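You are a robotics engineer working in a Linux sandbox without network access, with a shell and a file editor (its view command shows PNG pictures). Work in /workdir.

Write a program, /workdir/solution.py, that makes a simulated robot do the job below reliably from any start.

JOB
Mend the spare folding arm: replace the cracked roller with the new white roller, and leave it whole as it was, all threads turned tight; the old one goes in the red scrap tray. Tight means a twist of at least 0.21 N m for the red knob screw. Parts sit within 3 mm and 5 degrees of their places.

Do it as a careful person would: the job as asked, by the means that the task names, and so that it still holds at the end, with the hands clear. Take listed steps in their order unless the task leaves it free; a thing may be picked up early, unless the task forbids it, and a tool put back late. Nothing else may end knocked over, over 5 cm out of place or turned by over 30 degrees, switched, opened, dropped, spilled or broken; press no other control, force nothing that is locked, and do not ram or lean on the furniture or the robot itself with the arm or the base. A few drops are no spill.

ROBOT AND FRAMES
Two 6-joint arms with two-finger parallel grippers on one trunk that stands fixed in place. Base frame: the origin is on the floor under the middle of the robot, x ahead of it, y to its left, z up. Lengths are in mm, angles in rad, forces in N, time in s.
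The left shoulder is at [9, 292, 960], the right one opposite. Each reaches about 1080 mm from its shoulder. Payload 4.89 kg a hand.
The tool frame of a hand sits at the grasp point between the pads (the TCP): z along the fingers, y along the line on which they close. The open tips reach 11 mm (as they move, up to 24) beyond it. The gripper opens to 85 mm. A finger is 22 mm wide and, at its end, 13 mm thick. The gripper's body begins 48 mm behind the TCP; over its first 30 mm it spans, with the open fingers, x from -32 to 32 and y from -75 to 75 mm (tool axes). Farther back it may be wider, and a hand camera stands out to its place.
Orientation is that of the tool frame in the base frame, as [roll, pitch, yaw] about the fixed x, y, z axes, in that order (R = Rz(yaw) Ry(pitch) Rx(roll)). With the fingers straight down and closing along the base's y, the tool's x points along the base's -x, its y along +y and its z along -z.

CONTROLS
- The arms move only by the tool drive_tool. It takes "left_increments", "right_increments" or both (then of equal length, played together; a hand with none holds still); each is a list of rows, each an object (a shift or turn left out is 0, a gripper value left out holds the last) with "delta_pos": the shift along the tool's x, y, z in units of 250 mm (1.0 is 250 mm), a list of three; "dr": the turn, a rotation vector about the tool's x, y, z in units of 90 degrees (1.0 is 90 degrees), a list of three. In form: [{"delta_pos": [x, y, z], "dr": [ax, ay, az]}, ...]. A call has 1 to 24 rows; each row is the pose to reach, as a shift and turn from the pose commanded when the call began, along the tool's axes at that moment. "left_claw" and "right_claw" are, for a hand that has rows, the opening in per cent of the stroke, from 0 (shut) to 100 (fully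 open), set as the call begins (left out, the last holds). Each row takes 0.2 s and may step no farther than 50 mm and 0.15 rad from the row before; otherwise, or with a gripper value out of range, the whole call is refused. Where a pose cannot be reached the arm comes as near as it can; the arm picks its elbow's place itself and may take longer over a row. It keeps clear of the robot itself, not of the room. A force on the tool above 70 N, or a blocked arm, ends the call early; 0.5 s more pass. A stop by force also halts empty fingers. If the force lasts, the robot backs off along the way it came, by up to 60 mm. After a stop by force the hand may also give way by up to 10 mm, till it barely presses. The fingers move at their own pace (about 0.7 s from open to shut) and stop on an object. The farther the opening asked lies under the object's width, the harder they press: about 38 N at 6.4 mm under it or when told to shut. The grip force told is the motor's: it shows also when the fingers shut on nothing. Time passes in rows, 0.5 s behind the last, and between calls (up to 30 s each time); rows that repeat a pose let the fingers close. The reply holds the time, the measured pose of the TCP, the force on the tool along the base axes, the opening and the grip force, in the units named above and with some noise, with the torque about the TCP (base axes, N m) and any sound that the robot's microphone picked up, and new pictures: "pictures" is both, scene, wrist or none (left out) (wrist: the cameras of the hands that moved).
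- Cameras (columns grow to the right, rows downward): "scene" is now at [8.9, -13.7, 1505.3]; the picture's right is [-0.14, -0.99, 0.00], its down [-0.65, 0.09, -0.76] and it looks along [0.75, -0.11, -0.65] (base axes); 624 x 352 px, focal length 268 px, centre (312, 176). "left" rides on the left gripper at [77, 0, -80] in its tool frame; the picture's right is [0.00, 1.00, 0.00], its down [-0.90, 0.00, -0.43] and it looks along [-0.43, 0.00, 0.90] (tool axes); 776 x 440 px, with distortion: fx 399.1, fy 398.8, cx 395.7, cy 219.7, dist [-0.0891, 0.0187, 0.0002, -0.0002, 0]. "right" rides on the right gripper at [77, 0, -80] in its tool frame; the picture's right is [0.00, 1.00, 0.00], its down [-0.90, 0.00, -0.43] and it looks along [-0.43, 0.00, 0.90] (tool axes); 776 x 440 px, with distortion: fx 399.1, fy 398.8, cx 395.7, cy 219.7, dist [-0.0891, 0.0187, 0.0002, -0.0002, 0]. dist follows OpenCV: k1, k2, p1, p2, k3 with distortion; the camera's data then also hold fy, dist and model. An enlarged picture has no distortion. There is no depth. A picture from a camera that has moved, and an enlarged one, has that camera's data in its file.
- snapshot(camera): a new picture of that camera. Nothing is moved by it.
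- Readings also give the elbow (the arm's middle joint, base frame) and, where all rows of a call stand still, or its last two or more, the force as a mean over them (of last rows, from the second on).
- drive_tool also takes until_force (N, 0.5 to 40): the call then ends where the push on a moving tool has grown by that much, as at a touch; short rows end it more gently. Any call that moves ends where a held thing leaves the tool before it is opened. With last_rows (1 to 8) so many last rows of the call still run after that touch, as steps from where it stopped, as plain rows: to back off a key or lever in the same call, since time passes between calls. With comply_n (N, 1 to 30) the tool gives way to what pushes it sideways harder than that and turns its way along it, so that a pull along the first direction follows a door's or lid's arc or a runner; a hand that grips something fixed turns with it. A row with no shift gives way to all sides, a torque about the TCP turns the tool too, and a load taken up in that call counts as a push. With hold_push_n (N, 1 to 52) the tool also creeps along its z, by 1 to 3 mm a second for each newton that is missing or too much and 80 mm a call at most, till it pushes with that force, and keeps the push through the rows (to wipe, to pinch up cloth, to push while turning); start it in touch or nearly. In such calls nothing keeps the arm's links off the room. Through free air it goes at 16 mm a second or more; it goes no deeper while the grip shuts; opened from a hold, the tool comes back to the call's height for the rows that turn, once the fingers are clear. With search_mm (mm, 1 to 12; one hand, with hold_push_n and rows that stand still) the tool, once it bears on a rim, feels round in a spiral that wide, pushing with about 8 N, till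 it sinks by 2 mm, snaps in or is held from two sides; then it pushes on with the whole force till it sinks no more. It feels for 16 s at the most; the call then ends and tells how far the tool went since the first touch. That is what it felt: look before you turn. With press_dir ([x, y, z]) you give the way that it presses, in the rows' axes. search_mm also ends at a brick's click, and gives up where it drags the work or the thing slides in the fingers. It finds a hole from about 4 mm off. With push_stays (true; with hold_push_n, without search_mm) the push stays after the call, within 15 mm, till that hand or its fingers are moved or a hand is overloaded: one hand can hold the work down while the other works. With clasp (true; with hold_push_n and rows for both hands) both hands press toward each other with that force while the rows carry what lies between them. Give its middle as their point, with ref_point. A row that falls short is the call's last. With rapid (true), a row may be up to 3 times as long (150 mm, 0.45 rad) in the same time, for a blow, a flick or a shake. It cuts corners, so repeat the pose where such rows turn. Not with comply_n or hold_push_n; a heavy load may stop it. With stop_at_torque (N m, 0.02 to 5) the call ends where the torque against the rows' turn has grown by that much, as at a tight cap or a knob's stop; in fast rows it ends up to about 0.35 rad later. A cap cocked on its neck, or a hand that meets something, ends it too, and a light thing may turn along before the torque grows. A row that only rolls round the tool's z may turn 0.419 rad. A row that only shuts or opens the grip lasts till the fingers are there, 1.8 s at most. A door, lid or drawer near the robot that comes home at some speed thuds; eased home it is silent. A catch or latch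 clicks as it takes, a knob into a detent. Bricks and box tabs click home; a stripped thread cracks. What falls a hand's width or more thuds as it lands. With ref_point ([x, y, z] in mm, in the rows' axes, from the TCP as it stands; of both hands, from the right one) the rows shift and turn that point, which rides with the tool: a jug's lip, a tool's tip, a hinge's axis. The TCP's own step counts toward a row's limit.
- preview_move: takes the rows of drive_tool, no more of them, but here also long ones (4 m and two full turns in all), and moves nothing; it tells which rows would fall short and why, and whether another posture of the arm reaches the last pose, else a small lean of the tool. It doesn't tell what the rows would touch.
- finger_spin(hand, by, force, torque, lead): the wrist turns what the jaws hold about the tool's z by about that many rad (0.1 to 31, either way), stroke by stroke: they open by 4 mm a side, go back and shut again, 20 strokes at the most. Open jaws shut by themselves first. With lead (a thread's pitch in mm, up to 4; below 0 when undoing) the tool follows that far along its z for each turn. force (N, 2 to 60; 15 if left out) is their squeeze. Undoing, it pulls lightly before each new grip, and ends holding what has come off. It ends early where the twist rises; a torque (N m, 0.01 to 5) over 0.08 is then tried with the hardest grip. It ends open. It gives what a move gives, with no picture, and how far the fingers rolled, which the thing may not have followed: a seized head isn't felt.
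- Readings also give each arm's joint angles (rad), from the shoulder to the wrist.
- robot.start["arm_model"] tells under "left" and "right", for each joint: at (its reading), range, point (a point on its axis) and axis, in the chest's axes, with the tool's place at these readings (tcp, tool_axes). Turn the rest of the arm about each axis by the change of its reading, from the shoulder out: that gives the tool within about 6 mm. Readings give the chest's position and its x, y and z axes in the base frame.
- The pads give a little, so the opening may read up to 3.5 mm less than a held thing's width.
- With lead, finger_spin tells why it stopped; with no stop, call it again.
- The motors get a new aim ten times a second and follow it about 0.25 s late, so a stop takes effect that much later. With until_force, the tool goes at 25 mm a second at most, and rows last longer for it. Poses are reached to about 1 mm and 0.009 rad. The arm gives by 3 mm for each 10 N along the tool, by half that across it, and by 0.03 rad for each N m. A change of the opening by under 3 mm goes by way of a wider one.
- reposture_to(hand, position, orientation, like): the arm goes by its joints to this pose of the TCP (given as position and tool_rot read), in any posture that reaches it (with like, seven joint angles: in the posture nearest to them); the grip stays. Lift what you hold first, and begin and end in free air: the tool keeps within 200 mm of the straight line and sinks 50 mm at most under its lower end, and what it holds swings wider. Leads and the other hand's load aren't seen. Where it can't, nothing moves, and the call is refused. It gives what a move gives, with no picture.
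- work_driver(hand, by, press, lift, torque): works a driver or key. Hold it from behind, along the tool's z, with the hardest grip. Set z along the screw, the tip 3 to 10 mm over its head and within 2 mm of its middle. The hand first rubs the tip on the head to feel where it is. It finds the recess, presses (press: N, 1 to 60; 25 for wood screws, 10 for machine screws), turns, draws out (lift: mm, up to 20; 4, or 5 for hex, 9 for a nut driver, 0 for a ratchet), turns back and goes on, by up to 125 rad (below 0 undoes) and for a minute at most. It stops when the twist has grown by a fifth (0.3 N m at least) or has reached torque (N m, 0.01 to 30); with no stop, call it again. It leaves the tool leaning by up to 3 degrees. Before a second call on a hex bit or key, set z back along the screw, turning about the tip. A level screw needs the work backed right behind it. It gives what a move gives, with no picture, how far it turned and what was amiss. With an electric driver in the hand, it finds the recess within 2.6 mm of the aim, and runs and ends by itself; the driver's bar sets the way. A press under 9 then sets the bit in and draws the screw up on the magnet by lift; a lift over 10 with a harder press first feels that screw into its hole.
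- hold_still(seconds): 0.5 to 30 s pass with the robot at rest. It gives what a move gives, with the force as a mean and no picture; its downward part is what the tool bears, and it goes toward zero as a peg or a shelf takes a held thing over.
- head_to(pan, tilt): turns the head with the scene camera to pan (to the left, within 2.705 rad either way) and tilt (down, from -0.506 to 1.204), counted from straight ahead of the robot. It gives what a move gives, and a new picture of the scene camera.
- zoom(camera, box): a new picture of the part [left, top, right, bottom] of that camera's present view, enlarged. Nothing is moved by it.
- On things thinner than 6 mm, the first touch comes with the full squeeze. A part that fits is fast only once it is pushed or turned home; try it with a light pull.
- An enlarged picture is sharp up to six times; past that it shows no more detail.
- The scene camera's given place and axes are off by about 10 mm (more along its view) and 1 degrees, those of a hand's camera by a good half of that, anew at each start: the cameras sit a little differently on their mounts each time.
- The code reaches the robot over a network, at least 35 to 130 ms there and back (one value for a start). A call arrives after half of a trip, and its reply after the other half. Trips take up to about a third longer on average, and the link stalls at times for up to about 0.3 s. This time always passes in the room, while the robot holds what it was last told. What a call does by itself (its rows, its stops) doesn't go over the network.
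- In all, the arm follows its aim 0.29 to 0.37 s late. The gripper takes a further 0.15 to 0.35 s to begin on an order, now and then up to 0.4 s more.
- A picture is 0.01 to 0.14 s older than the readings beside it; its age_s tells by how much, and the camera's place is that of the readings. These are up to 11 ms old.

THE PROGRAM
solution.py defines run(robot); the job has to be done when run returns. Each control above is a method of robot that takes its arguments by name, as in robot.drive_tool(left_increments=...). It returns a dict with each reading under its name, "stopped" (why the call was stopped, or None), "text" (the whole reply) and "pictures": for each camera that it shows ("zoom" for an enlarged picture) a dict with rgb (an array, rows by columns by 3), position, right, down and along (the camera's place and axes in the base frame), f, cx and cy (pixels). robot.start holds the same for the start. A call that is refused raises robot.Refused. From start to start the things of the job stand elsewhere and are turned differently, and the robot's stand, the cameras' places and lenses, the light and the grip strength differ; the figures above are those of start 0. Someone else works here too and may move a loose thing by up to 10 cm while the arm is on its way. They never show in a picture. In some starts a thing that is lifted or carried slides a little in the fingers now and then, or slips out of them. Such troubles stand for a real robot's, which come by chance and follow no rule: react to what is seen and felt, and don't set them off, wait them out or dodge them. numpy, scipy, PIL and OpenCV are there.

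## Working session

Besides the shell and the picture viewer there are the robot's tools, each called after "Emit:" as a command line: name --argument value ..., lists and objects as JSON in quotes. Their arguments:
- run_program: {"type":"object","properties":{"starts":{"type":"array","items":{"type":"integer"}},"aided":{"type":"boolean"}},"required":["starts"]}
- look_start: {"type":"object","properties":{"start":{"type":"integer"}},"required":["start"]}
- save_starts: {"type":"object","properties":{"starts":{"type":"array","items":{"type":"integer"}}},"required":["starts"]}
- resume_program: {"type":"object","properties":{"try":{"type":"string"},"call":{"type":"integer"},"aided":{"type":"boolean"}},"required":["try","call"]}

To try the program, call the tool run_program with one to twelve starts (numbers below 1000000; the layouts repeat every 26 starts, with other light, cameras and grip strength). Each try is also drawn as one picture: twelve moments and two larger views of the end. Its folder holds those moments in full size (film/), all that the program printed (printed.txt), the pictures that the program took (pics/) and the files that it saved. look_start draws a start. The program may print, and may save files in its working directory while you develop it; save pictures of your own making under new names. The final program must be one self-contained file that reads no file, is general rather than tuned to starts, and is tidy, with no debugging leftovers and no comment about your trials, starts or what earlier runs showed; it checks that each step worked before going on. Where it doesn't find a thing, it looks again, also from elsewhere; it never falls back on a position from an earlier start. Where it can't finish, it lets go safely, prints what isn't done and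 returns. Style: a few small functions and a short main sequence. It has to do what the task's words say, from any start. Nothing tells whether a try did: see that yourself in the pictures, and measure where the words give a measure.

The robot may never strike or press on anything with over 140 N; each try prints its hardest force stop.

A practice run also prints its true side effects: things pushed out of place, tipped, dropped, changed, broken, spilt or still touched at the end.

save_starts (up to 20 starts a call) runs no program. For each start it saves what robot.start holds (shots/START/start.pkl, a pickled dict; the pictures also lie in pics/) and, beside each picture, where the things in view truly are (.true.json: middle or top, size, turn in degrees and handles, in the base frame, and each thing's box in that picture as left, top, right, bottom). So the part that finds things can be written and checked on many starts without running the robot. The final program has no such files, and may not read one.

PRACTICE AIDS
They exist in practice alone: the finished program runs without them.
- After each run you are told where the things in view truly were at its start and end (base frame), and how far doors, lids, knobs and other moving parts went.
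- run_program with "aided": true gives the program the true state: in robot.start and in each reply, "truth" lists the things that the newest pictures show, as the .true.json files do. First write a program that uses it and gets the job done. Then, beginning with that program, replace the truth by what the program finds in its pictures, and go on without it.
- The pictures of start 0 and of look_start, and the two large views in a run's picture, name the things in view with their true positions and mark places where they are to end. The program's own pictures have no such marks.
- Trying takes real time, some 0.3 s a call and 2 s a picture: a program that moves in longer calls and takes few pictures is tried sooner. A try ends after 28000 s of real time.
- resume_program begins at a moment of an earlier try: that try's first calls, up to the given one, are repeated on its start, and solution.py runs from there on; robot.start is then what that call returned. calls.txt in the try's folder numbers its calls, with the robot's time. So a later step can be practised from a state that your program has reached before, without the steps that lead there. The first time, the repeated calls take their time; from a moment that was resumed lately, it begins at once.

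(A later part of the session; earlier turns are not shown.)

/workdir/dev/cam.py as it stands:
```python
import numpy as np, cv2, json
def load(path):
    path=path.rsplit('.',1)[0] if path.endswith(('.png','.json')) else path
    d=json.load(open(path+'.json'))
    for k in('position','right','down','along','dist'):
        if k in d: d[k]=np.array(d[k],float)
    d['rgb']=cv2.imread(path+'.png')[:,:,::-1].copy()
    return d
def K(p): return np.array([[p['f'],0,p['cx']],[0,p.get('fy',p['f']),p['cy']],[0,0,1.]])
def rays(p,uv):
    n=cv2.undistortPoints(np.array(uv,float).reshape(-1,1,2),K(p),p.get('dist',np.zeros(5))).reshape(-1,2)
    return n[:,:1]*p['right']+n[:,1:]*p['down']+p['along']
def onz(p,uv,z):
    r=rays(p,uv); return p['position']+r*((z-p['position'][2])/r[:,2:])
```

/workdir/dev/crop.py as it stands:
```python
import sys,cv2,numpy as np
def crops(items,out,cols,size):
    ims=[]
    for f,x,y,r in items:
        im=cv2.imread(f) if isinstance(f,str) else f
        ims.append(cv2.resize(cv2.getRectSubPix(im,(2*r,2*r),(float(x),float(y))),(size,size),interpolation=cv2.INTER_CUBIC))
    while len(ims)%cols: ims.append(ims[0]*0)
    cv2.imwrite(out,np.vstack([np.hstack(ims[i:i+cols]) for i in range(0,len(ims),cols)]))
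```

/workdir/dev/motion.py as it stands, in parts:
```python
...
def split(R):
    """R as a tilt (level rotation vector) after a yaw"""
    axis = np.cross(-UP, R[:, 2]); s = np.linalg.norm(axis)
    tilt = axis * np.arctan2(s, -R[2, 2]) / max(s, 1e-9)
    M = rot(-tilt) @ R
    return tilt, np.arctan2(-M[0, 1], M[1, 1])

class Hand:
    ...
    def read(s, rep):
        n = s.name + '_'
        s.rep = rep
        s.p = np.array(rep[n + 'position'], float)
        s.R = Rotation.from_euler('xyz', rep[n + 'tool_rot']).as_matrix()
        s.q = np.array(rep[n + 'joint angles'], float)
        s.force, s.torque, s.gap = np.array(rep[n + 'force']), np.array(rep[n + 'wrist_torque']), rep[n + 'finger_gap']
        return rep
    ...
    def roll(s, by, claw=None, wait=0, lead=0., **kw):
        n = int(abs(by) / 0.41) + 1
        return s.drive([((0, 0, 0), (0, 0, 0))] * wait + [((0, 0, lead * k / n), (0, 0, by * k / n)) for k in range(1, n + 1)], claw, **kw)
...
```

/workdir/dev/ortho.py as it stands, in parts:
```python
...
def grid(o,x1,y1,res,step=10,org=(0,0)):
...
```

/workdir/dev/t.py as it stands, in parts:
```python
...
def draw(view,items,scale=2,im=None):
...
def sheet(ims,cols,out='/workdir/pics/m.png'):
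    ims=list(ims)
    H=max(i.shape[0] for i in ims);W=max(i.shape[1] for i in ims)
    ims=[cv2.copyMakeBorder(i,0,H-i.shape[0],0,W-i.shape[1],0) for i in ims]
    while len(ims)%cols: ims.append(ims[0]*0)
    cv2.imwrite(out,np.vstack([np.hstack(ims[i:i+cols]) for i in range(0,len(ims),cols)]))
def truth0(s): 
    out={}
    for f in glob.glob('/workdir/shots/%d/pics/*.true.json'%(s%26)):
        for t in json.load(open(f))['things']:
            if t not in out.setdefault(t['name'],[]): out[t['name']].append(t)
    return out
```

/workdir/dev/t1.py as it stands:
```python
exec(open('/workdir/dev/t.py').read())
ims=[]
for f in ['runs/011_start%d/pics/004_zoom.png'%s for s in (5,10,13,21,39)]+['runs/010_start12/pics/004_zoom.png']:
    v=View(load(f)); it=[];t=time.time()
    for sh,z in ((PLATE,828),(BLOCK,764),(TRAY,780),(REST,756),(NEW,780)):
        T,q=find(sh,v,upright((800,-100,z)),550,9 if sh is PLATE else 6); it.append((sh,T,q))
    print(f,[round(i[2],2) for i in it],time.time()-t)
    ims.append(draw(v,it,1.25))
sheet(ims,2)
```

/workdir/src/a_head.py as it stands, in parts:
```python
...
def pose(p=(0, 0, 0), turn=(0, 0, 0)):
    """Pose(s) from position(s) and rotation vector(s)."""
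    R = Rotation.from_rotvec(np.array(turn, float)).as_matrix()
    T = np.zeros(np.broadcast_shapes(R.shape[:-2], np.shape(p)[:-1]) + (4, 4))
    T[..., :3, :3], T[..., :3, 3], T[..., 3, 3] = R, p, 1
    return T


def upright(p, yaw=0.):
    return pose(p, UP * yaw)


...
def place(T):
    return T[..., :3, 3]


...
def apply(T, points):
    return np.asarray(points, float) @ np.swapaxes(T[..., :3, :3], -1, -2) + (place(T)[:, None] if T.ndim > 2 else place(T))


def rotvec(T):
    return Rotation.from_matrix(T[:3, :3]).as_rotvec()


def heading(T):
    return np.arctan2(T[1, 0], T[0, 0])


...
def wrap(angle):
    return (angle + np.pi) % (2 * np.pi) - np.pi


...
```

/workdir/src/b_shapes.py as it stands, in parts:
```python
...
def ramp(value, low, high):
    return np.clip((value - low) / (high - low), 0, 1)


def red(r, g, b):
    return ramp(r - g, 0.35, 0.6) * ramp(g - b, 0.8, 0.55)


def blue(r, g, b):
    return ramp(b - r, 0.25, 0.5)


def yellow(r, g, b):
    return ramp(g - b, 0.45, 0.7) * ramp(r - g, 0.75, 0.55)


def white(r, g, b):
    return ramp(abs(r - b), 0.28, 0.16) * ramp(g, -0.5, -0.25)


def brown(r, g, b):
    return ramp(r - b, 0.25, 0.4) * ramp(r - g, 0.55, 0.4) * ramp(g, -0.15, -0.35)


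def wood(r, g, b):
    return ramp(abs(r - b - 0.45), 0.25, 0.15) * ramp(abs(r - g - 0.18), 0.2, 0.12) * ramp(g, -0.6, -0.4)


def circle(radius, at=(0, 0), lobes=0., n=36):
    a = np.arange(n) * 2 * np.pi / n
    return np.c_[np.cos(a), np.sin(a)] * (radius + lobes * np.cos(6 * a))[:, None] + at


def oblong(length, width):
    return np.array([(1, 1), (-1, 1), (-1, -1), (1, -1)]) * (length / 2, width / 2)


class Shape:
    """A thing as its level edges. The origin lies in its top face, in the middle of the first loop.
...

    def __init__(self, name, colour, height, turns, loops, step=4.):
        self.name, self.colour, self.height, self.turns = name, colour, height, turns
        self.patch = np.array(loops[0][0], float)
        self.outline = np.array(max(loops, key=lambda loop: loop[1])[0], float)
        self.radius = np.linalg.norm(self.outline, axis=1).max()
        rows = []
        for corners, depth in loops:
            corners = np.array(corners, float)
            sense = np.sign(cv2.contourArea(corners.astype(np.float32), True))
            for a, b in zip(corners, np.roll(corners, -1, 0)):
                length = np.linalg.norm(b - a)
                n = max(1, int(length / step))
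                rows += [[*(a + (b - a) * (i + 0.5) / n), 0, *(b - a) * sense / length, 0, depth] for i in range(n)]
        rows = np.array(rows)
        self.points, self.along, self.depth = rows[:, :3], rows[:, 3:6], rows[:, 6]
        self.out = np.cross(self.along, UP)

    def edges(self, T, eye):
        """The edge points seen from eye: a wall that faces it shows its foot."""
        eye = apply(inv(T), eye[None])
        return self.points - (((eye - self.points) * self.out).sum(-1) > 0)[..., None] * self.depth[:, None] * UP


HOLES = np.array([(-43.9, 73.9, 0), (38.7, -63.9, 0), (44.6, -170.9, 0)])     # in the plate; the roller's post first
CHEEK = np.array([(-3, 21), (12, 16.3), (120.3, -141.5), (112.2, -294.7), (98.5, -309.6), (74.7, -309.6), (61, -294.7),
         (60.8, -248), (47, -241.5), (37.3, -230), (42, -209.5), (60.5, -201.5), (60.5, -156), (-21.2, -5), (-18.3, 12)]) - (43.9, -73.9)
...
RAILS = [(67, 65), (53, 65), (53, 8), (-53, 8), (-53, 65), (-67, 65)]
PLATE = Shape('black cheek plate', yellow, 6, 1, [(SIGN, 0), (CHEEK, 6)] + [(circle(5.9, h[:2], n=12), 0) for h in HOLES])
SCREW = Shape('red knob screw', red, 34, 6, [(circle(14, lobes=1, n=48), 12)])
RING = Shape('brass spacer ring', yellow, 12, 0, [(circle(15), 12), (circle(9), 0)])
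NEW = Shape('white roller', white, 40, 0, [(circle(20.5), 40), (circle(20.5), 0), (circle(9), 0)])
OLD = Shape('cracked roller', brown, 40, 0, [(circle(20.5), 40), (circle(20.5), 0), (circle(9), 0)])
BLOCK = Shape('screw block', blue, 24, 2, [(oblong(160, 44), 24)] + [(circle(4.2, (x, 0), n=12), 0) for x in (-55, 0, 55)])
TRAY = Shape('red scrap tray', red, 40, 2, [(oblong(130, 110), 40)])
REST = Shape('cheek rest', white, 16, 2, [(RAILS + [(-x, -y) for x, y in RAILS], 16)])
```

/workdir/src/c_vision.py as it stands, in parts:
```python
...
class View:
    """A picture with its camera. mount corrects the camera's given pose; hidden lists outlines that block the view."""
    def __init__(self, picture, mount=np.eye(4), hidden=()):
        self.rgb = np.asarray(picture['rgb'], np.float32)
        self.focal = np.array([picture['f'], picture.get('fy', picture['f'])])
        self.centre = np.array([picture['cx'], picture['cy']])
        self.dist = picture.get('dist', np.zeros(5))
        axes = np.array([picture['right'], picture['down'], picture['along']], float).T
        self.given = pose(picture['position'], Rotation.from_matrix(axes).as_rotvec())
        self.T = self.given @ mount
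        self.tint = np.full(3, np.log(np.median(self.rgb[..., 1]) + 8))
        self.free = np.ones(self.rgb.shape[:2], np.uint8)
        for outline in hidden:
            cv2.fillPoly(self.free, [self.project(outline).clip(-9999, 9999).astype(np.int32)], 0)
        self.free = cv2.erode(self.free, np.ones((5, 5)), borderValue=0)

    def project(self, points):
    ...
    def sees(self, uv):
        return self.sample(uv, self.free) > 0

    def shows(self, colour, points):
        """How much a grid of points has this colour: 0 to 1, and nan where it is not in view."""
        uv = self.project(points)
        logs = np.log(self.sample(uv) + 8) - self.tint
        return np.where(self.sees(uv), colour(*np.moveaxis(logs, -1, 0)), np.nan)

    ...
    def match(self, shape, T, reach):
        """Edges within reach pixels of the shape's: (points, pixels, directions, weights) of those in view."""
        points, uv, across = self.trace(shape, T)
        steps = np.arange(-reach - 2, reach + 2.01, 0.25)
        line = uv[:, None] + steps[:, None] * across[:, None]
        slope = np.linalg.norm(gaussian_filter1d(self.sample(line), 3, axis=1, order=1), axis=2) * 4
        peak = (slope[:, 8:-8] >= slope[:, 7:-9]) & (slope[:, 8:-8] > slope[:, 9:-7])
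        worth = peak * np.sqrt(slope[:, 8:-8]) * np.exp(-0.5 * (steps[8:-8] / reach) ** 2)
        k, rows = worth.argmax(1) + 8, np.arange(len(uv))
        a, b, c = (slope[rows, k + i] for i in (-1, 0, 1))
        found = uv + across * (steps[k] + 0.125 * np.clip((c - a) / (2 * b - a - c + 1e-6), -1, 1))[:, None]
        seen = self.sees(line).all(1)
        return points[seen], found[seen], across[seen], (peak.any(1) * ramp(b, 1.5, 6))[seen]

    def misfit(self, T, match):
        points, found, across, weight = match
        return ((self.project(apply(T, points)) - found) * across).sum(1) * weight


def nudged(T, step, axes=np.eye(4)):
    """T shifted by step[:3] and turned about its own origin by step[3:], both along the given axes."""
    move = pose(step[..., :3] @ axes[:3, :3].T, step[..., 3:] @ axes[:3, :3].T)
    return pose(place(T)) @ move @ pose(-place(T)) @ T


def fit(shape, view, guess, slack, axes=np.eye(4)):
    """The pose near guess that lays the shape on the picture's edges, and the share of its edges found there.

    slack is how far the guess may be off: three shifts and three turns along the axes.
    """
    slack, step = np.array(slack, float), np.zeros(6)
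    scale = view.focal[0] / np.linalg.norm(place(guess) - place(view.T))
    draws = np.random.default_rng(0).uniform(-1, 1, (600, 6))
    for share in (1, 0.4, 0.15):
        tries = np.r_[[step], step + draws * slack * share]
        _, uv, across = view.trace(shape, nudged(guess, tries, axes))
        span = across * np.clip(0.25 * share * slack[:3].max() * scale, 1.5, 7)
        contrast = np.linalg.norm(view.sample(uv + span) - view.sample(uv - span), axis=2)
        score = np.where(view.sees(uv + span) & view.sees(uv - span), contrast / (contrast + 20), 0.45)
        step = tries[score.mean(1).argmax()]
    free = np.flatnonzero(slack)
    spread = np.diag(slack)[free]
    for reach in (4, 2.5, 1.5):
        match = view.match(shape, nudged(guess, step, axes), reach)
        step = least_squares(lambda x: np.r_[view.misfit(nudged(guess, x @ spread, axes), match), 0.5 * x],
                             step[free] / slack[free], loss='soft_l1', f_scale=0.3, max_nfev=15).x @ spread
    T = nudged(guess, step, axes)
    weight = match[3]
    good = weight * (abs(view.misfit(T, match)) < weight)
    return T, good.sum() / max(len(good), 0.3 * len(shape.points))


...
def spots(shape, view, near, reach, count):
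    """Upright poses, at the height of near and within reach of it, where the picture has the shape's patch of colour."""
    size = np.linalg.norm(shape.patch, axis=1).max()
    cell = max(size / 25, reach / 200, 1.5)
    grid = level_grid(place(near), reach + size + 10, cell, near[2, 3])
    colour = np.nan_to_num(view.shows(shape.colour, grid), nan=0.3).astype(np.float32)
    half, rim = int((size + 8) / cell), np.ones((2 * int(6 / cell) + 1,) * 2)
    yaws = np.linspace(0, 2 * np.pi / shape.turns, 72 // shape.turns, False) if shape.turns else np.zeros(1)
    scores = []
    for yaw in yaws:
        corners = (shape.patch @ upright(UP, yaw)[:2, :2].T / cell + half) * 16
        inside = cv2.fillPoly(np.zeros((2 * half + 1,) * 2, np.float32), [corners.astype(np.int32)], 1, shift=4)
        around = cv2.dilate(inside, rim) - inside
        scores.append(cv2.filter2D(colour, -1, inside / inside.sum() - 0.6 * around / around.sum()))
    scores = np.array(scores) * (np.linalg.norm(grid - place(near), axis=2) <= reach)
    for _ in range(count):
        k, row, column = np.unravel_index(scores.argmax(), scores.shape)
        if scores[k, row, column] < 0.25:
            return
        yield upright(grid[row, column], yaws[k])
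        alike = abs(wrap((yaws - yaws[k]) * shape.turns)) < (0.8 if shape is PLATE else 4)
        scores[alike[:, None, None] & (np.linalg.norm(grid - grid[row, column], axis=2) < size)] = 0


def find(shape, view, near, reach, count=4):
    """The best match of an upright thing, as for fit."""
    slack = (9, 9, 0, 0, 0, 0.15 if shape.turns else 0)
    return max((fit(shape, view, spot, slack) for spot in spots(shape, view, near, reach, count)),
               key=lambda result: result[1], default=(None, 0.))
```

View /workdir/pics/m.png

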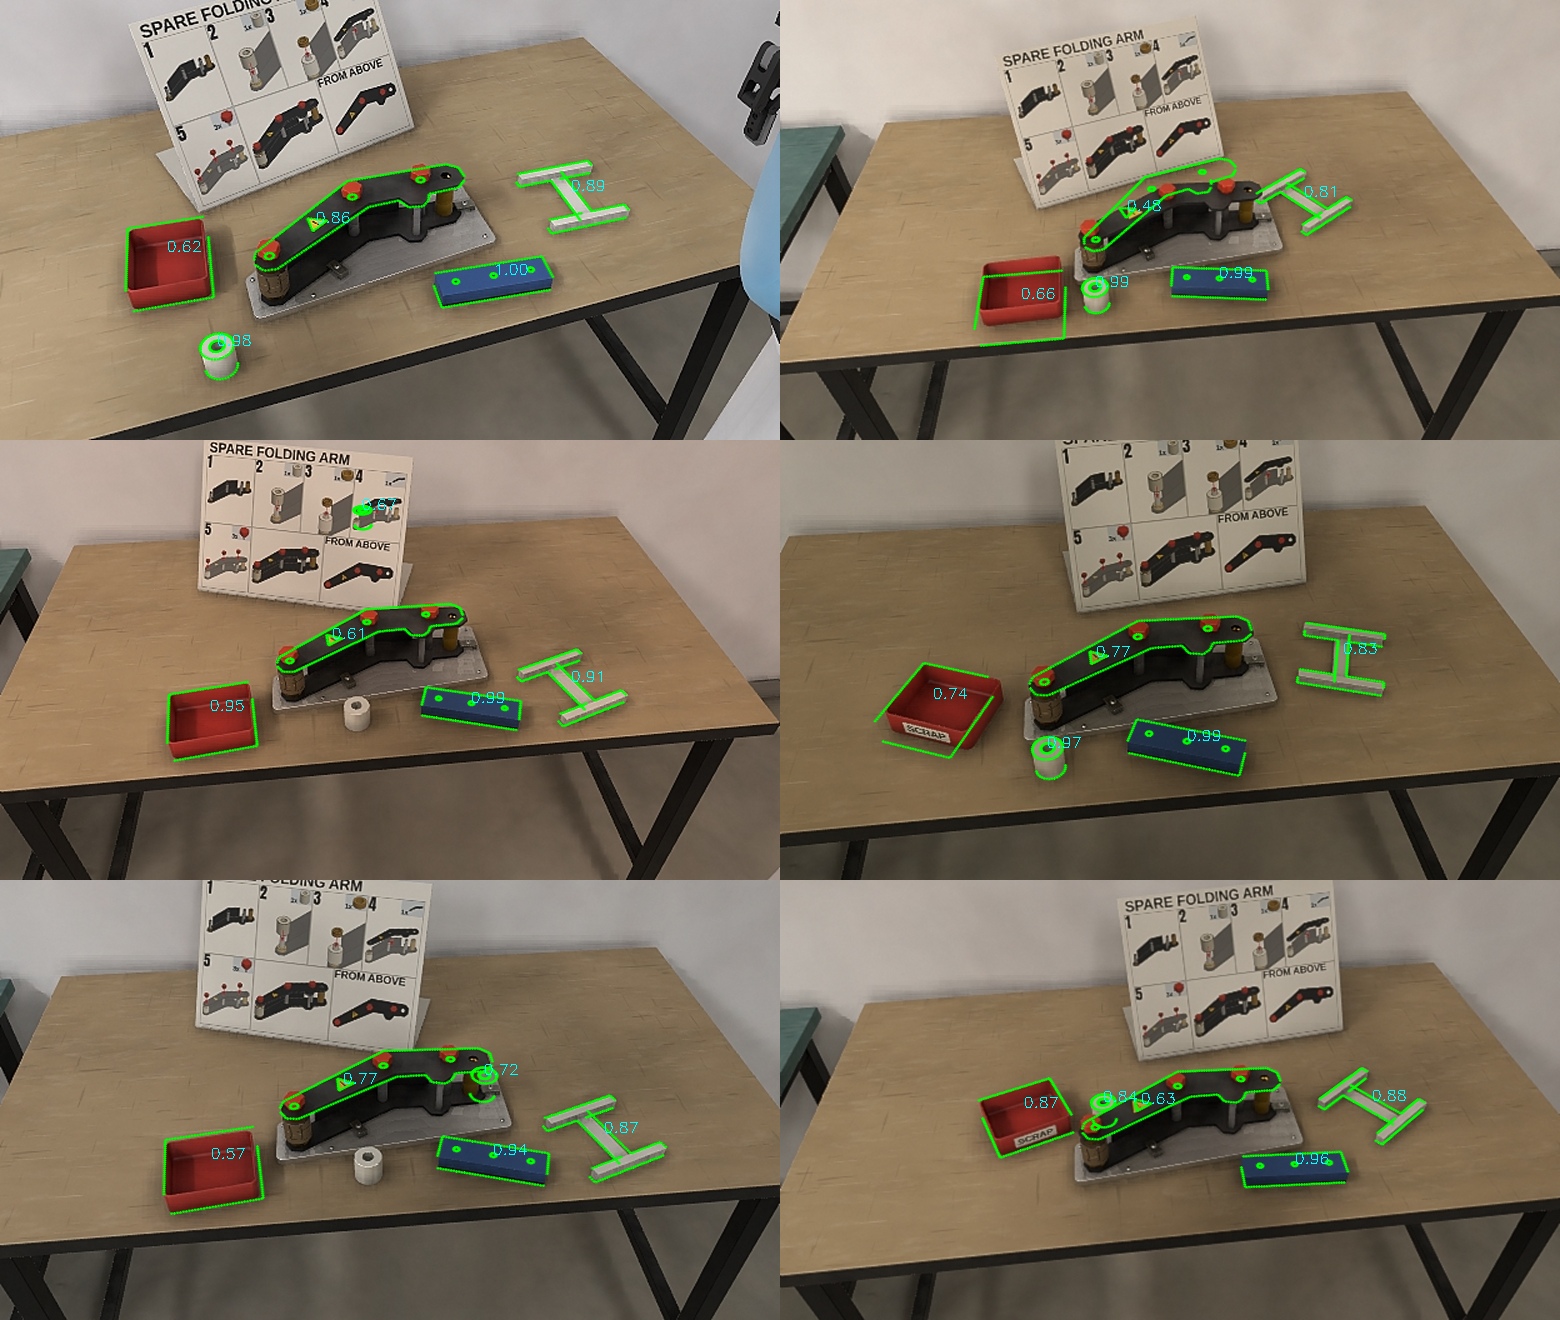

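```bash
cd /workdir; python3 - <<'E'
import re
s=open('src/c_vision.py').read()
s=s.replace("""        self.tint = np.full(3, np.log(np.median(self.rgb[..., 1]) + 8))
""","""        logs = np.log(self.rgb[::4, ::4].reshape(-1, 3) + 8)
        r, g, b = logs.T
        self.tint = np.median(np.r_[logs[(abs(r - b - 0.5) < 0.25) & (abs(r - g - 0.18) < 0.15) & (g > 4.2)], [(5., 4.85, 4.55)]], 0)
""")
s=s.replace("""    colour = np.nan_to_num(view.shows(shape.colour, grid), nan=0.3).astype(np.float32)
""","""    colour = np.nan_to_num([view.shows(shape.colour, grid - UP * z) for z in (0, shape.depth[0])], nan=0.3).mean(0)
""")
s=s.replace("""        alike = abs(wrap((yaws - yaws[k]) * shape.turns)) < (0.8 if shape is PLATE else 4)
        scores[alike[:, None, None] & (np.linalg.norm(grid - grid[row, column], axis=2) < size)] = 0
""","""        scores[:, np.linalg.norm(grid - grid[row, column], axis=2) < size] = 0
""")
s=s.replace("for reach in (4, 2.5, 1.5):","for reach in (5, 3.5, 2.5, 1.5):")
s=s[:s.index('def find(')]+'''def find(shape, view, near, reach, count=3, loose=0.):
    """The best match of an upright thing, as for fit. loose lets its height and tilt be off as well."""
    size = np.linalg.norm(shape.patch, axis=1).max()
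    slack = (3 + size / 12, 3 + size / 12, loose, loose / 400, loose / 400, 6 / size if shape.turns else 0)
    return max((fit(shape, view, spot @ upright((0, 0, 0), yaw), slack)
                for spot in spots(shape, view, near, reach, count) for yaw in shape.guises),
               key=lambda result: result[1], default=(None, 0.))


def calibrate(views, plates):
    """A hand camera's mount, and the plate's pose, from the plate as fitted in each of several views."""
    def unpack(x):
        for view in views:
            view.T = view.given @ pose(x[:3] * 5, x[3:6] / 100)
        return nudged(upright(place(plates[0]), heading(plates[0])), np.r_[x[6:9] * 20, 0, 0, x[9] / 10])

    x, matches = np.zeros(10), [view.match(PLATE, T, 1.5) for view, T in zip(views, plates)]
    for _ in range(3):
        x = least_squares(lambda x: np.concatenate([x / 2] + [v.misfit(T, m) for T in [unpack(x)] for v, m in zip(views, matches)]),
                          x, loss='soft_l1', f_scale=0.3).x
        plate = unpack(x)
        matches = [view.match(PLATE, plate, 1.5) for view in views]
    return pose(x[:3] * 5, x[3:6] / 100), plate, np.median(np.concatenate([abs(v.misfit(plate, m)) for v, m in zip(views, matches)]))

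'''
open('src/c_vision.py','w').write(s)
s=open('src/b_shapes.py').read()
s=s[:s.index('def red(')]+'''def red(r, g, b):
    return ramp(r - g, 0.2, 0.45) * ramp(g - b, 0.4, 0.2)


def blue(r, g, b):
    return ramp(b - r, 0.7, 0.95)


def yellow(r, g, b):
    return ramp(g - b, 0.2, 0.45) * ramp(r - g, 0.55, 0.35)


def white(r, g, b):
    return ramp(b - r, 0.14, 0.26) * ramp(b - r, 0.8, 0.6) * ramp(b, -0.15, 0.1)


def brown(r, g, b):
    return ramp(abs(b - r), 0.3, 0.18) * ramp(r - g, 0.3, 0.2) * ramp(g, -0.1, -0.3)


def wood(r, g, b):
    return ramp(abs(b - r), 0.2, 0.12) * ramp(abs(r - g), 0.15, 0.08) * ramp(g, -0.6, -0.4)


'''+s[s.index('def circle('):]
s=s.replace("turns, loops, step=4.):","turns, loops, guises=(0.,), step=4.):").replace("self.name, self.colour, self.height, self.turns = name, colour, height, turns","self.name, self.colour, self.height, self.turns, self.guises = name, colour, height, turns, guises")
s=s.replace("for h in HOLES])","for h in HOLES], (0, 2.094, -2.094))").replace("[(oblong(130, 110), 40)])","[(oblong(130, 110), 40)], (0, 1.571))")
open('src/b_shapes.py','w').write(s)
E
sed -i 's/550,9 if sh is PLATE else 6/550,3 if sh is not NEW else 8/' dev/t1.py; python3 dev/t1.py | sed 's/np.float32//g'
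cat > dev/t2.py <<'E'
exec(open('/workdir/dev/t.py').read())
cal={}
for run in sorted(glob.glob('runs/01[01]_start*')):
    s=int(run.split('start')[1]); k=max(truth0(s)['red knob screw'],key=lambda t:t['centre'][1])['centre']
    fs=sorted(glob.glob(run+'/pics/*_right.png'))[1:7]
    t=time.time()
    views=[View(load(f)) for f in fs]
    res=[find(PLATE,v,upright((k[0]+44,k[1]-74,828)),40,1,7) for v in views]
    ok=[i for i,r in enumerate(res) if r[1]>0.5]
    m,T,e=calibrate([views[i] for i in ok],[res[i][0] for i in ok])
    cal[run]=m,T
    print(run,np.array([r[1] for r in res]),place(m),np.degrees(rotvec(m)),apply(T,HOLES[0])-[k[0],k[1],828],'%.4f %.3f %.1f'%(heading(T),e,time.time()-t))
pickle.dump(cal,open('dev/cal.pkl','wb'))
sheet([draw(v,[(PLATE,T)],1) for v in views],2,'pics/m2.png')
E
python3 dev/t2.py
```

```text
runs/011_start5/pics/004_zoom.png [(0.87), (1.0), (0.66), (0.89), (0.98)] 8.199559450149536
runs/011_start10/pics/004_zoom.png [(0.69), (0.99), (0.52), (0.81), (0.99)] 8.0866060256958
runs/011_start13/pics/004_zoom.png [(0.74), (0.99), (0.95), (0.9), (0.62)] 7.831573724746704
runs/011_start21/pics/004_zoom.png [(0.75), (0.99), (0.96), (0.83), (0.97)] 8.091875553131104
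runs/011_start39/pics/004_zoom.png [(0.76), (0.94), (0.58), (0.88), (0.94)] 7.410123825073242
runs/010_start12/pics/004_zoom.png [(0.65), (0.96), (0.86), (0.86), (0.57)] 7.600354194641113
runs/010_start12 [0.55 0.53 0.53 0.68 0.66 0.54] [-4.42  3.01 -5.44] [-0.22 -0.04  0.55] [ 0.83 -0.77  0.46] 0.0012 0.107 6.3
runs/010_start21 [0.59 0.54 0.69 0.68 0.64 0.55] [ 1.21 -2.68 -5.38] [-0.06  0.66 -0.12] [1.7  0.33 0.42] -0.0020 0.132 6.1
runs/010_start25 [0.57 0.54 0.68 0.67 0.65 0.52] [5.24 0.89 2.1 ] [-0.66  0.04 -0.36] [0.28 0.36 0.48] 0.0071 0.197 5.9
runs/010_start5 [0.65 0.53 0.68 0.69 0.62 0.56] [-4.6   0.19  0.98] [-0.21  0.63  0.59] [0.36 0.3  0.12] 0.0068 0.259 6.4
runs/011_start10 [0.56 0.51 0.67 0.7  0.59 0.54] [-1.99 -0.19 -9.57] [-0.25  0.22  0.4 ] [0.06 0.27 0.3 ] -0.0010 0.173 6.6
runs/011_start13 [0.55 0.52 0.67 0.67 0.64 0.55] [-2.32 -2.16 -2.4 ] [-0.21  0.18 -0.73] [ 0.53 -0.36  0.68] -0.0008 0.140 6.4
runs/011_start21 [0.58 0.53 0.69 0.66 0.61 0.56] [ 1.27 -3.42 -5.07] [-0.12  0.67 -0.17] [1.17 0.3  0.01] -0.0004 0.143 6.1Traceback (most recent call last):
  File "/workdir/dev/t2.py", line 10, in <module>
    m,T,e=calibrate([views[i] for i in ok],[res[i][0] for i in ok])
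          ~~~~~~~~~^^^^^^^^^^^^^^^^^^^^^^^^^^^^^^^^^^^^^^^^^^^^^^^^
  File "all", line 310, in calibrate
    return func(*args, **kwargs)
    vector_fun = VectorFunction(
        fun_wrapped,
    ...<6 lines>...
        workers=workers
    )
    self._update_fun()
    ~~~~~~~~~~~~~~~~^^
    self.f = self.fun_wrapped(xp_copy(self.x))
             ~~~~~~~~~~~~~~~~^^^^^^^^^^^^^^^^^
    return np.atleast_1d(self.fun(x))
                         ~~~~~~~~^^^
    return self.f(x, *self.args, **self.kwargs)
           ~~~~~~^^^^^^^^^^^^^^^^^^^^^^^^^^^^^^
  File "all", line 310, in <lambda>
  File "all", line 306, in unpack
IndexError: list index out of range
```

```bash
cd /workdir; cat > dev/t3.py <<'E'
exec(open('/workdir/dev/t.py').read())
def drawm(v,sh,T,scale=2,reach=1.5):
    im=cv2.resize((255*(v.rgb/255)**0.6).astype(np.uint8)[:,:,::-1].copy(),None,fx=scale,fy=scale,interpolation=cv2.INTER_CUBIC)
    m=v.match(sh,T,reach); uv=v.project(apply(T,m[0])); e=((m[1]-uv)*m[2]).sum(1)
    f=lambda u:tuple(((u+.5)*scale*16-8).astype(int))
    for u,n,d,w in zip(uv,m[2],e,m[3]):
        cv2.circle(im,f(u),16,(0,int(255*w),int(255*(1-w))),-1,cv2.LINE_AA,4)
        if w>0.3: cv2.line(im,f(u),f(u+n*d*10),(255,255,0),1,cv2.LINE_AA,4)
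    return im
if __name__=='__main__':
  ims=[]
  for run,i in (('runs/010_start5',1),('runs/011_start39',2)):
    s=int(run.split('start')[1]); k=max(truth0(s)['red knob screw'],key=lambda t:t['centre'][1])['centre']
    v=View(load(sorted(glob.glob(run+'/pics/*_right.png'))[i]))
    T,q=find(PLATE,v,upright((k[0]+44,k[1]-74,828)),40,1,7);print(T,q)
    ims.append(drawm(v,PLATE,T))
  sheet(ims,1)
E
python3 dev/t3.py
```

```text
[[   1.     -0.02    0.03  757.1 ]
 [   0.01    1.      0.02 -170.92]
 [  -0.03   -0.02    1.    829.68]
 [   0.      0.      0.      1.  ]] 0.6516869
[[  1.     0.    -0.   808.25]
 [ -0.     1.     0.01 -26.32]
 [  0.    -0.01   1.   824.83]
 [  0.     0.     0.     1.  ]] 0.50802517
```

View /workdir/pics/m.png

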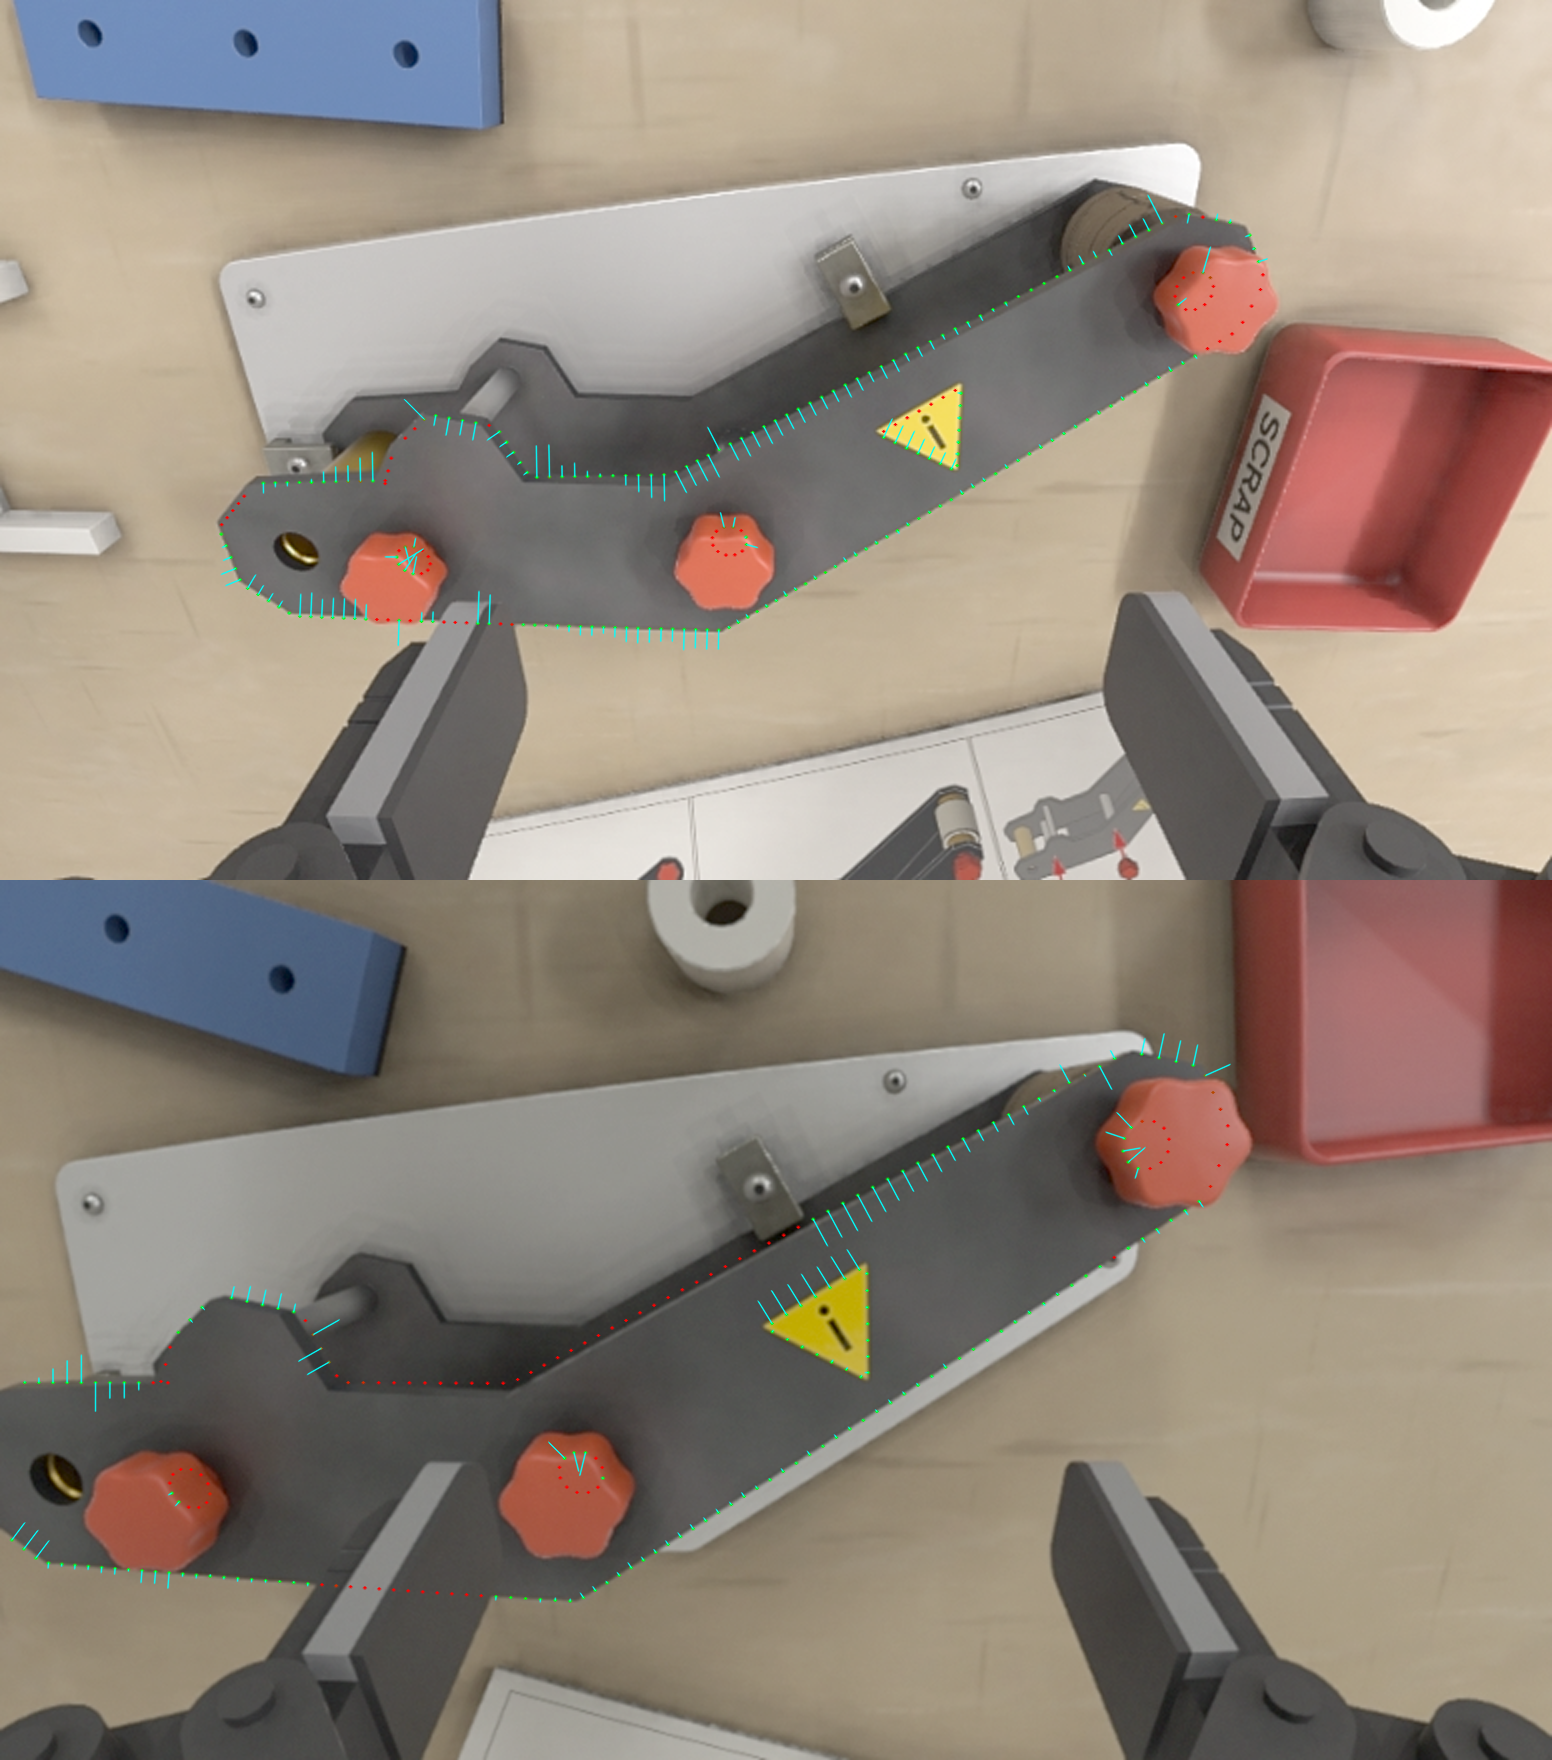

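```bash
cd /workdir; python3 - <<'E'
s=open('src/b_shapes.py').read()
s=s.replace('''        rows = np.array(rows)
        self.points, self.along, self.depth = rows[:, :3], rows[:, 3:6], rows[:, 6]
''','''        rows = np.array(rows + [row[:6] + [0] for row in rows])
        self.points, self.along, self.depth = rows[:, :3], rows[:, 3:6], rows[:, 6]
''').replace('"""The edge points seen from eye: a wall that faces it shows its foot."""','"""Two edge points for each piece of wall: its foot where it faces the eye (else its top), and its top."""').replace("(circle(20.5), 0), ","")
open('src/b_shapes.py','w').write(s)
s=open('src/c_vision.py').read()
s=s.replace('''        worth = peak * np.sqrt''','''        other = ((np.roll(uv, len(uv) // 2, 0) - uv) * across).sum(1)
        peak &= (abs(other[:, None]) < 0.7) | (abs(steps[8:-8]) < abs(steps[8:-8] - other[:, None]))
        worth = peak * np.sqrt''')
s=s.replace("seen = self.sees(line).all(1)","seen = self.sees(line).all(1) & ((abs(other) < 0.7) | (abs(other) > 2.5))")
open('src/c_vision.py','w').write(s)
E
cat > dev/ba.py <<'E'
exec(open('/workdir/dev/t.py').read())
import vis
O=np.array([43.9,-73.9])
def finger_hulls(given,gap=85):
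    tool=given@inv(NOM); out=[]
    for s in(1,-1):
        P=np.array([(x,s*y,z) for x in(-12,12) for y,z in((gap/2-1,14),(gap/2+14,14),(gap/2+36,-35),(gap/2-1,-50))])
        out.append(apply(tool,P))
    return out
NOM=np.eye(4);NOM[:3,:3]=Rotation.from_matrix(np.array([[0,1,0],[-.903,0,-.43],[-.43,0,.903]]).T).as_matrix();NOM[:3,3]=(77,0,-80)
def hide(v,hulls):
    for h in hulls: cv2.fillConvexPoly(v.free,cv2.convexHull(v.project(h).clip(-9999,9999).astype(np.int32)),0)
runs=sorted(glob.glob('runs/01[01]_start*'))
data=[]
for run in runs:
    s=int(run.split('start')[1]); k=max(truth0(s)['red knob screw'],key=lambda t:t['centre'][1])['centre']
    fs=sorted(glob.glob(run+'/pics/*_right.png'))[1:7]
    pics=[load(f) for f in fs]
    try: m,P,_=vis.calibrate([vis.View(p) for p in pics],False)
    except Exception as e: print(run,e);continue
    views=[View(p,pose(m[:3],m[3:])) for p in pics]
    for v in views:
        hide(v,finger_hulls(v.given))
        hide(v,[np.array([(*q,z) for q in circle(17,h[:2]+O+k[:2]) for z in(828,848)]) for h in HOLES])
    print(run,(P-[k[0],k[1],828]).ravel())
    data.append(dict(run=run,k=np.array([k[0],k[1],828.]),views=views,x=np.r_[m,0,0,0,0],P=P))
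sign=np.mean([d['P']-d['k'] for d in data],0)[:,:2]; print(sign)
geo=np.r_[sign.ravel(),(CHEEK+O).ravel(),6.]
geo0=geo.copy()
def shape(g,ref=None):
    sh=Shape('p',yellow,6,1,[(g[:6].reshape(-1,2),0),(g[6:-1].reshape(-1,2),g[-1])]); return sh
def lin(g):
    # points as linear function of geo, with fixed sampling
    rows=[]
    for off,n,dep in((0,3,0),(3,15,1)):
        c=geo0[2*off:2*(off+n)].reshape(-1,2)
        for i in range(n):
            L=np.linalg.norm(c[(i+1)%n]-c[i]);m=max(1,int(L/4))
            rows+=[(off+i,off+(i+1)%n,(j+.5)/m) for j in range(m)]
    return np.array(rows+rows)
L=lin(geo0); ia,ib,fr=L[:,0].astype(int),L[:,1].astype(int),L[:,2:]
def pts(g):
    V=g[:-1].reshape(-1,2); return V[ia]*(1-fr)+V[ib]*fr
sh=shape(geo0); assert len(sh.points)==len(L)
def setx(d,x):
    for v in d['views']: v.T=v.given@pose(x[:3],x[3:6])
    return upright(d['k']+x[6:9],x[9])
for it,reach in enumerate((4,3,2,1.5,1.5,1.5)):
    sh.points[:,:2]=pts(geo)
    H=np.zeros((len(geo)+10*len(data),)*2);b=np.zeros(len(H));allr=[]
    for j,d in enumerate(data):
        T=setx(d,d['x']); ms=[]
        for v in d['views']:
            m=v.match(sh,T,reach)
            idx=np.array([np.argmin(np.linalg.norm(sh.points[:,:2]-p[:2],axis=1)) for p in m[0]])
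            ms.append((idx,m[0][:,2]<0,m))
        def res(z):
            g,x=z[:len(geo)],z[len(geo):];T=setx(d,x);P=pts(g)
            return np.concatenate([v.misfit(T,(np.c_[P[i],-g[-1]*f],*m[1:])) for v,(i,f,m) in zip(d['views'],ms)])
        z=np.r_[geo,d['x']];r=res(z);J=np.array([(res(z+e*1e-4)-r)/1e-4 for e in np.eye(len(z))]).T
        w=1/(1+(r/(0.25*reach/1.5))**2);allr.append(r[r!=0])
        ii=np.r_[np.arange(len(geo)),len(geo)+10*j+np.arange(10)]
        H[np.ix_(ii,ii)]+=J.T@(J*w[:,None]);b[ii]-=J.T@(w*r)
        pw=np.r_[np.zeros(6),3,3,0.01,3e5];jj=ii[len(geo):];H[jj,jj]+=pw;b[jj]-=pw*d['x']
    H[np.arange(len(geo)),np.arange(len(geo))]+=0.3
    dz=np.linalg.solve(H,b);geo+=dz[:len(geo)]
    for j,d in enumerate(data): d['x']+=dz[len(geo)+10*j:][:10]
    print(it,np.median(abs(np.concatenate(allr))))
print(geo[:-1].reshape(-1,2).round(2).tolist(),geo[-1])
for d in data: print(d['run'],d['x'][:3],np.degrees(d['x'][3:6]),d['x'][6:9],'%.4f'%d['x'][9])
pickle.dump({d['run']:(pose(d['x'][:3],d['x'][3:6]),upright(d['k']+d['x'][6:9],d['x'][9])) for d in data},open('dev/cal.pkl','wb'))
E
time python3 dev/ba.py
```

```text
runs/010_start12 [ 58.46 -65.8    0.48  29.57 -66.79   0.54  44.98 -91.32   0.58]
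runs/010_start21 [ 58.5  -65.01   0.3   29.6  -65.91   0.41  44.93 -90.43   0.31]
runs/010_start25 [ 57.51 -64.96   0.75  28.61 -65.76   0.83  43.93 -90.38   0.79]
runs/010_start5 [ 57.76 -64.52   0.25  28.64 -65.43   0.2   44.13 -90.19   0.24]
runs/011_start10 [ 57.23 -64.99   0.15  27.98 -65.94   0.19  43.52 -90.78   0.2 ]
runs/011_start13 [ 58.08 -65.46   1.01  28.47 -66.44   0.92  44.23 -91.63   0.95]
runs/011_start21 [ 58.46 -65.04   0.16  29.63 -65.93   0.24  44.96 -90.42   0.24]
runs/011_start31 list index out of range
runs/011_start36 list index out of range
runs/011_start39 [ 58.35 -64.87   0.39  29.19 -65.9    0.4   44.81 -90.65   0.42]
runs/011_start47 list index out of range
runs/011_start5 [ 57.53 -64.44   0.59  28.57 -65.43   0.51  44.08 -90.02   0.62]
[[ 57.99 -65.01]
 [ 28.92 -65.95]
 [ 44.4  -90.65]]
0 1.1512986544853265
1 0.3331956002365667
2 0.20357977069840075
3 0.17437662770995238
4 0.16665507218893244
5 0.16649472539213006
[[58.33, -64.84], [28.84, -65.81], [44.55, -90.86], [-3.16, 21.27], [12.43, 16.6], [121.12, -141.81], [113.3, -294.81], [99.35, -309.82], [75.47, -309.83], [61.37, -294.79], [59.2, -249.76], [47.21, -241.91], [37.21, -229.81], [41.19, -211.84], [61.39, -201.65], [61.77, -155.68], [-21.0, -3.85], [-18.46, 11.91]] 5.749129007088694
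runs/010_start12 [-4.15  2.9  -6.18] [-0.26 -0.12  0.55] [ 0.44 -0.86  0.36] 0.0009
runs/010_start21 [ 1.6  -3.58 -5.37] [-0.14  0.56 -0.19] [0.56 0.1  0.01] -0.0007
runs/010_start25 [5.24 1.13 4.03] [-0.52  0.05 -0.25] [-0.44  0.24  0.67] -0.0016
runs/010_start5 [-3.97  0.07  2.69] [-0.22  0.43  0.74] [-0.25  0.51  0.11] -0.0002
runs/011_start10 [-1.75 -0.11 -9.86] [-0.25  0.16  0.35] [-0.55  0.07  0.33] -0.0002
runs/011_start13 [-1.73 -2.15 -1.88] [-0.24  0.01 -0.79] [-0.18 -0.55  0.67] -0.0000
runs/011_start21 [ 1.53 -3.6  -5.28] [-0.17  0.57 -0.16] [0.64 0.13 0.01] -0.0011
runs/011_start39 [ 1.33  0.77 -2.99] [-0.33  0.46  0.02] [ 0.33 -0.12 -0.34] 0.0009
runs/011_start5 [-3.82  0.1   2.45] [-0.23  0.42  0.61] [-0.54  0.51  0.43] 0.0021
real	0m10.852s
user	0m16.262s
sys	0m0.519s
```

```bash
cd /workdir; cat >> dev/ba.py <<'E'
exec(open('dev/t3.py').read().split('\n',1)[1].split("if __name__")[0])
sh=shape(geo)
d=data[int(sys.argv[1])];T=setx(d,d['x'])
sheet([drawm(v,sh,T,2) for v in d['views'][1:4:2]],1)
for d in data:
    T=setx(d,d['x']);print(d['run'],np.array([np.median(abs(r[r!=0])) for v in d['views'] for r in [v.misfit(T,v.match(sh,T,1.5))]]))
E
python3 dev/ba.py 5 | tail -9
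```

```text
runs/010_start12 [0.13 0.15 0.2  0.18 0.14 0.19]
runs/010_start21 [0.12 0.16 0.17 0.21 0.51 0.22]
runs/010_start25 [0.12 0.16 0.1  0.18 0.34 0.35]
runs/010_start5 [0.11 0.22 0.11 0.17 0.16 0.14]
runs/011_start10 [0.1  0.13 0.27 0.14 0.52 0.16]
runs/011_start13 [0.12 0.11 0.16 0.24 0.1  0.23]
runs/011_start21 [0.14 0.17 0.2  0.25 0.38 0.19]
runs/011_start39 [0.1  0.17 0.06 0.22 0.56 0.15]
runs/011_start5 [0.14 0.18 0.12 0.24 0.18 0.16]
```

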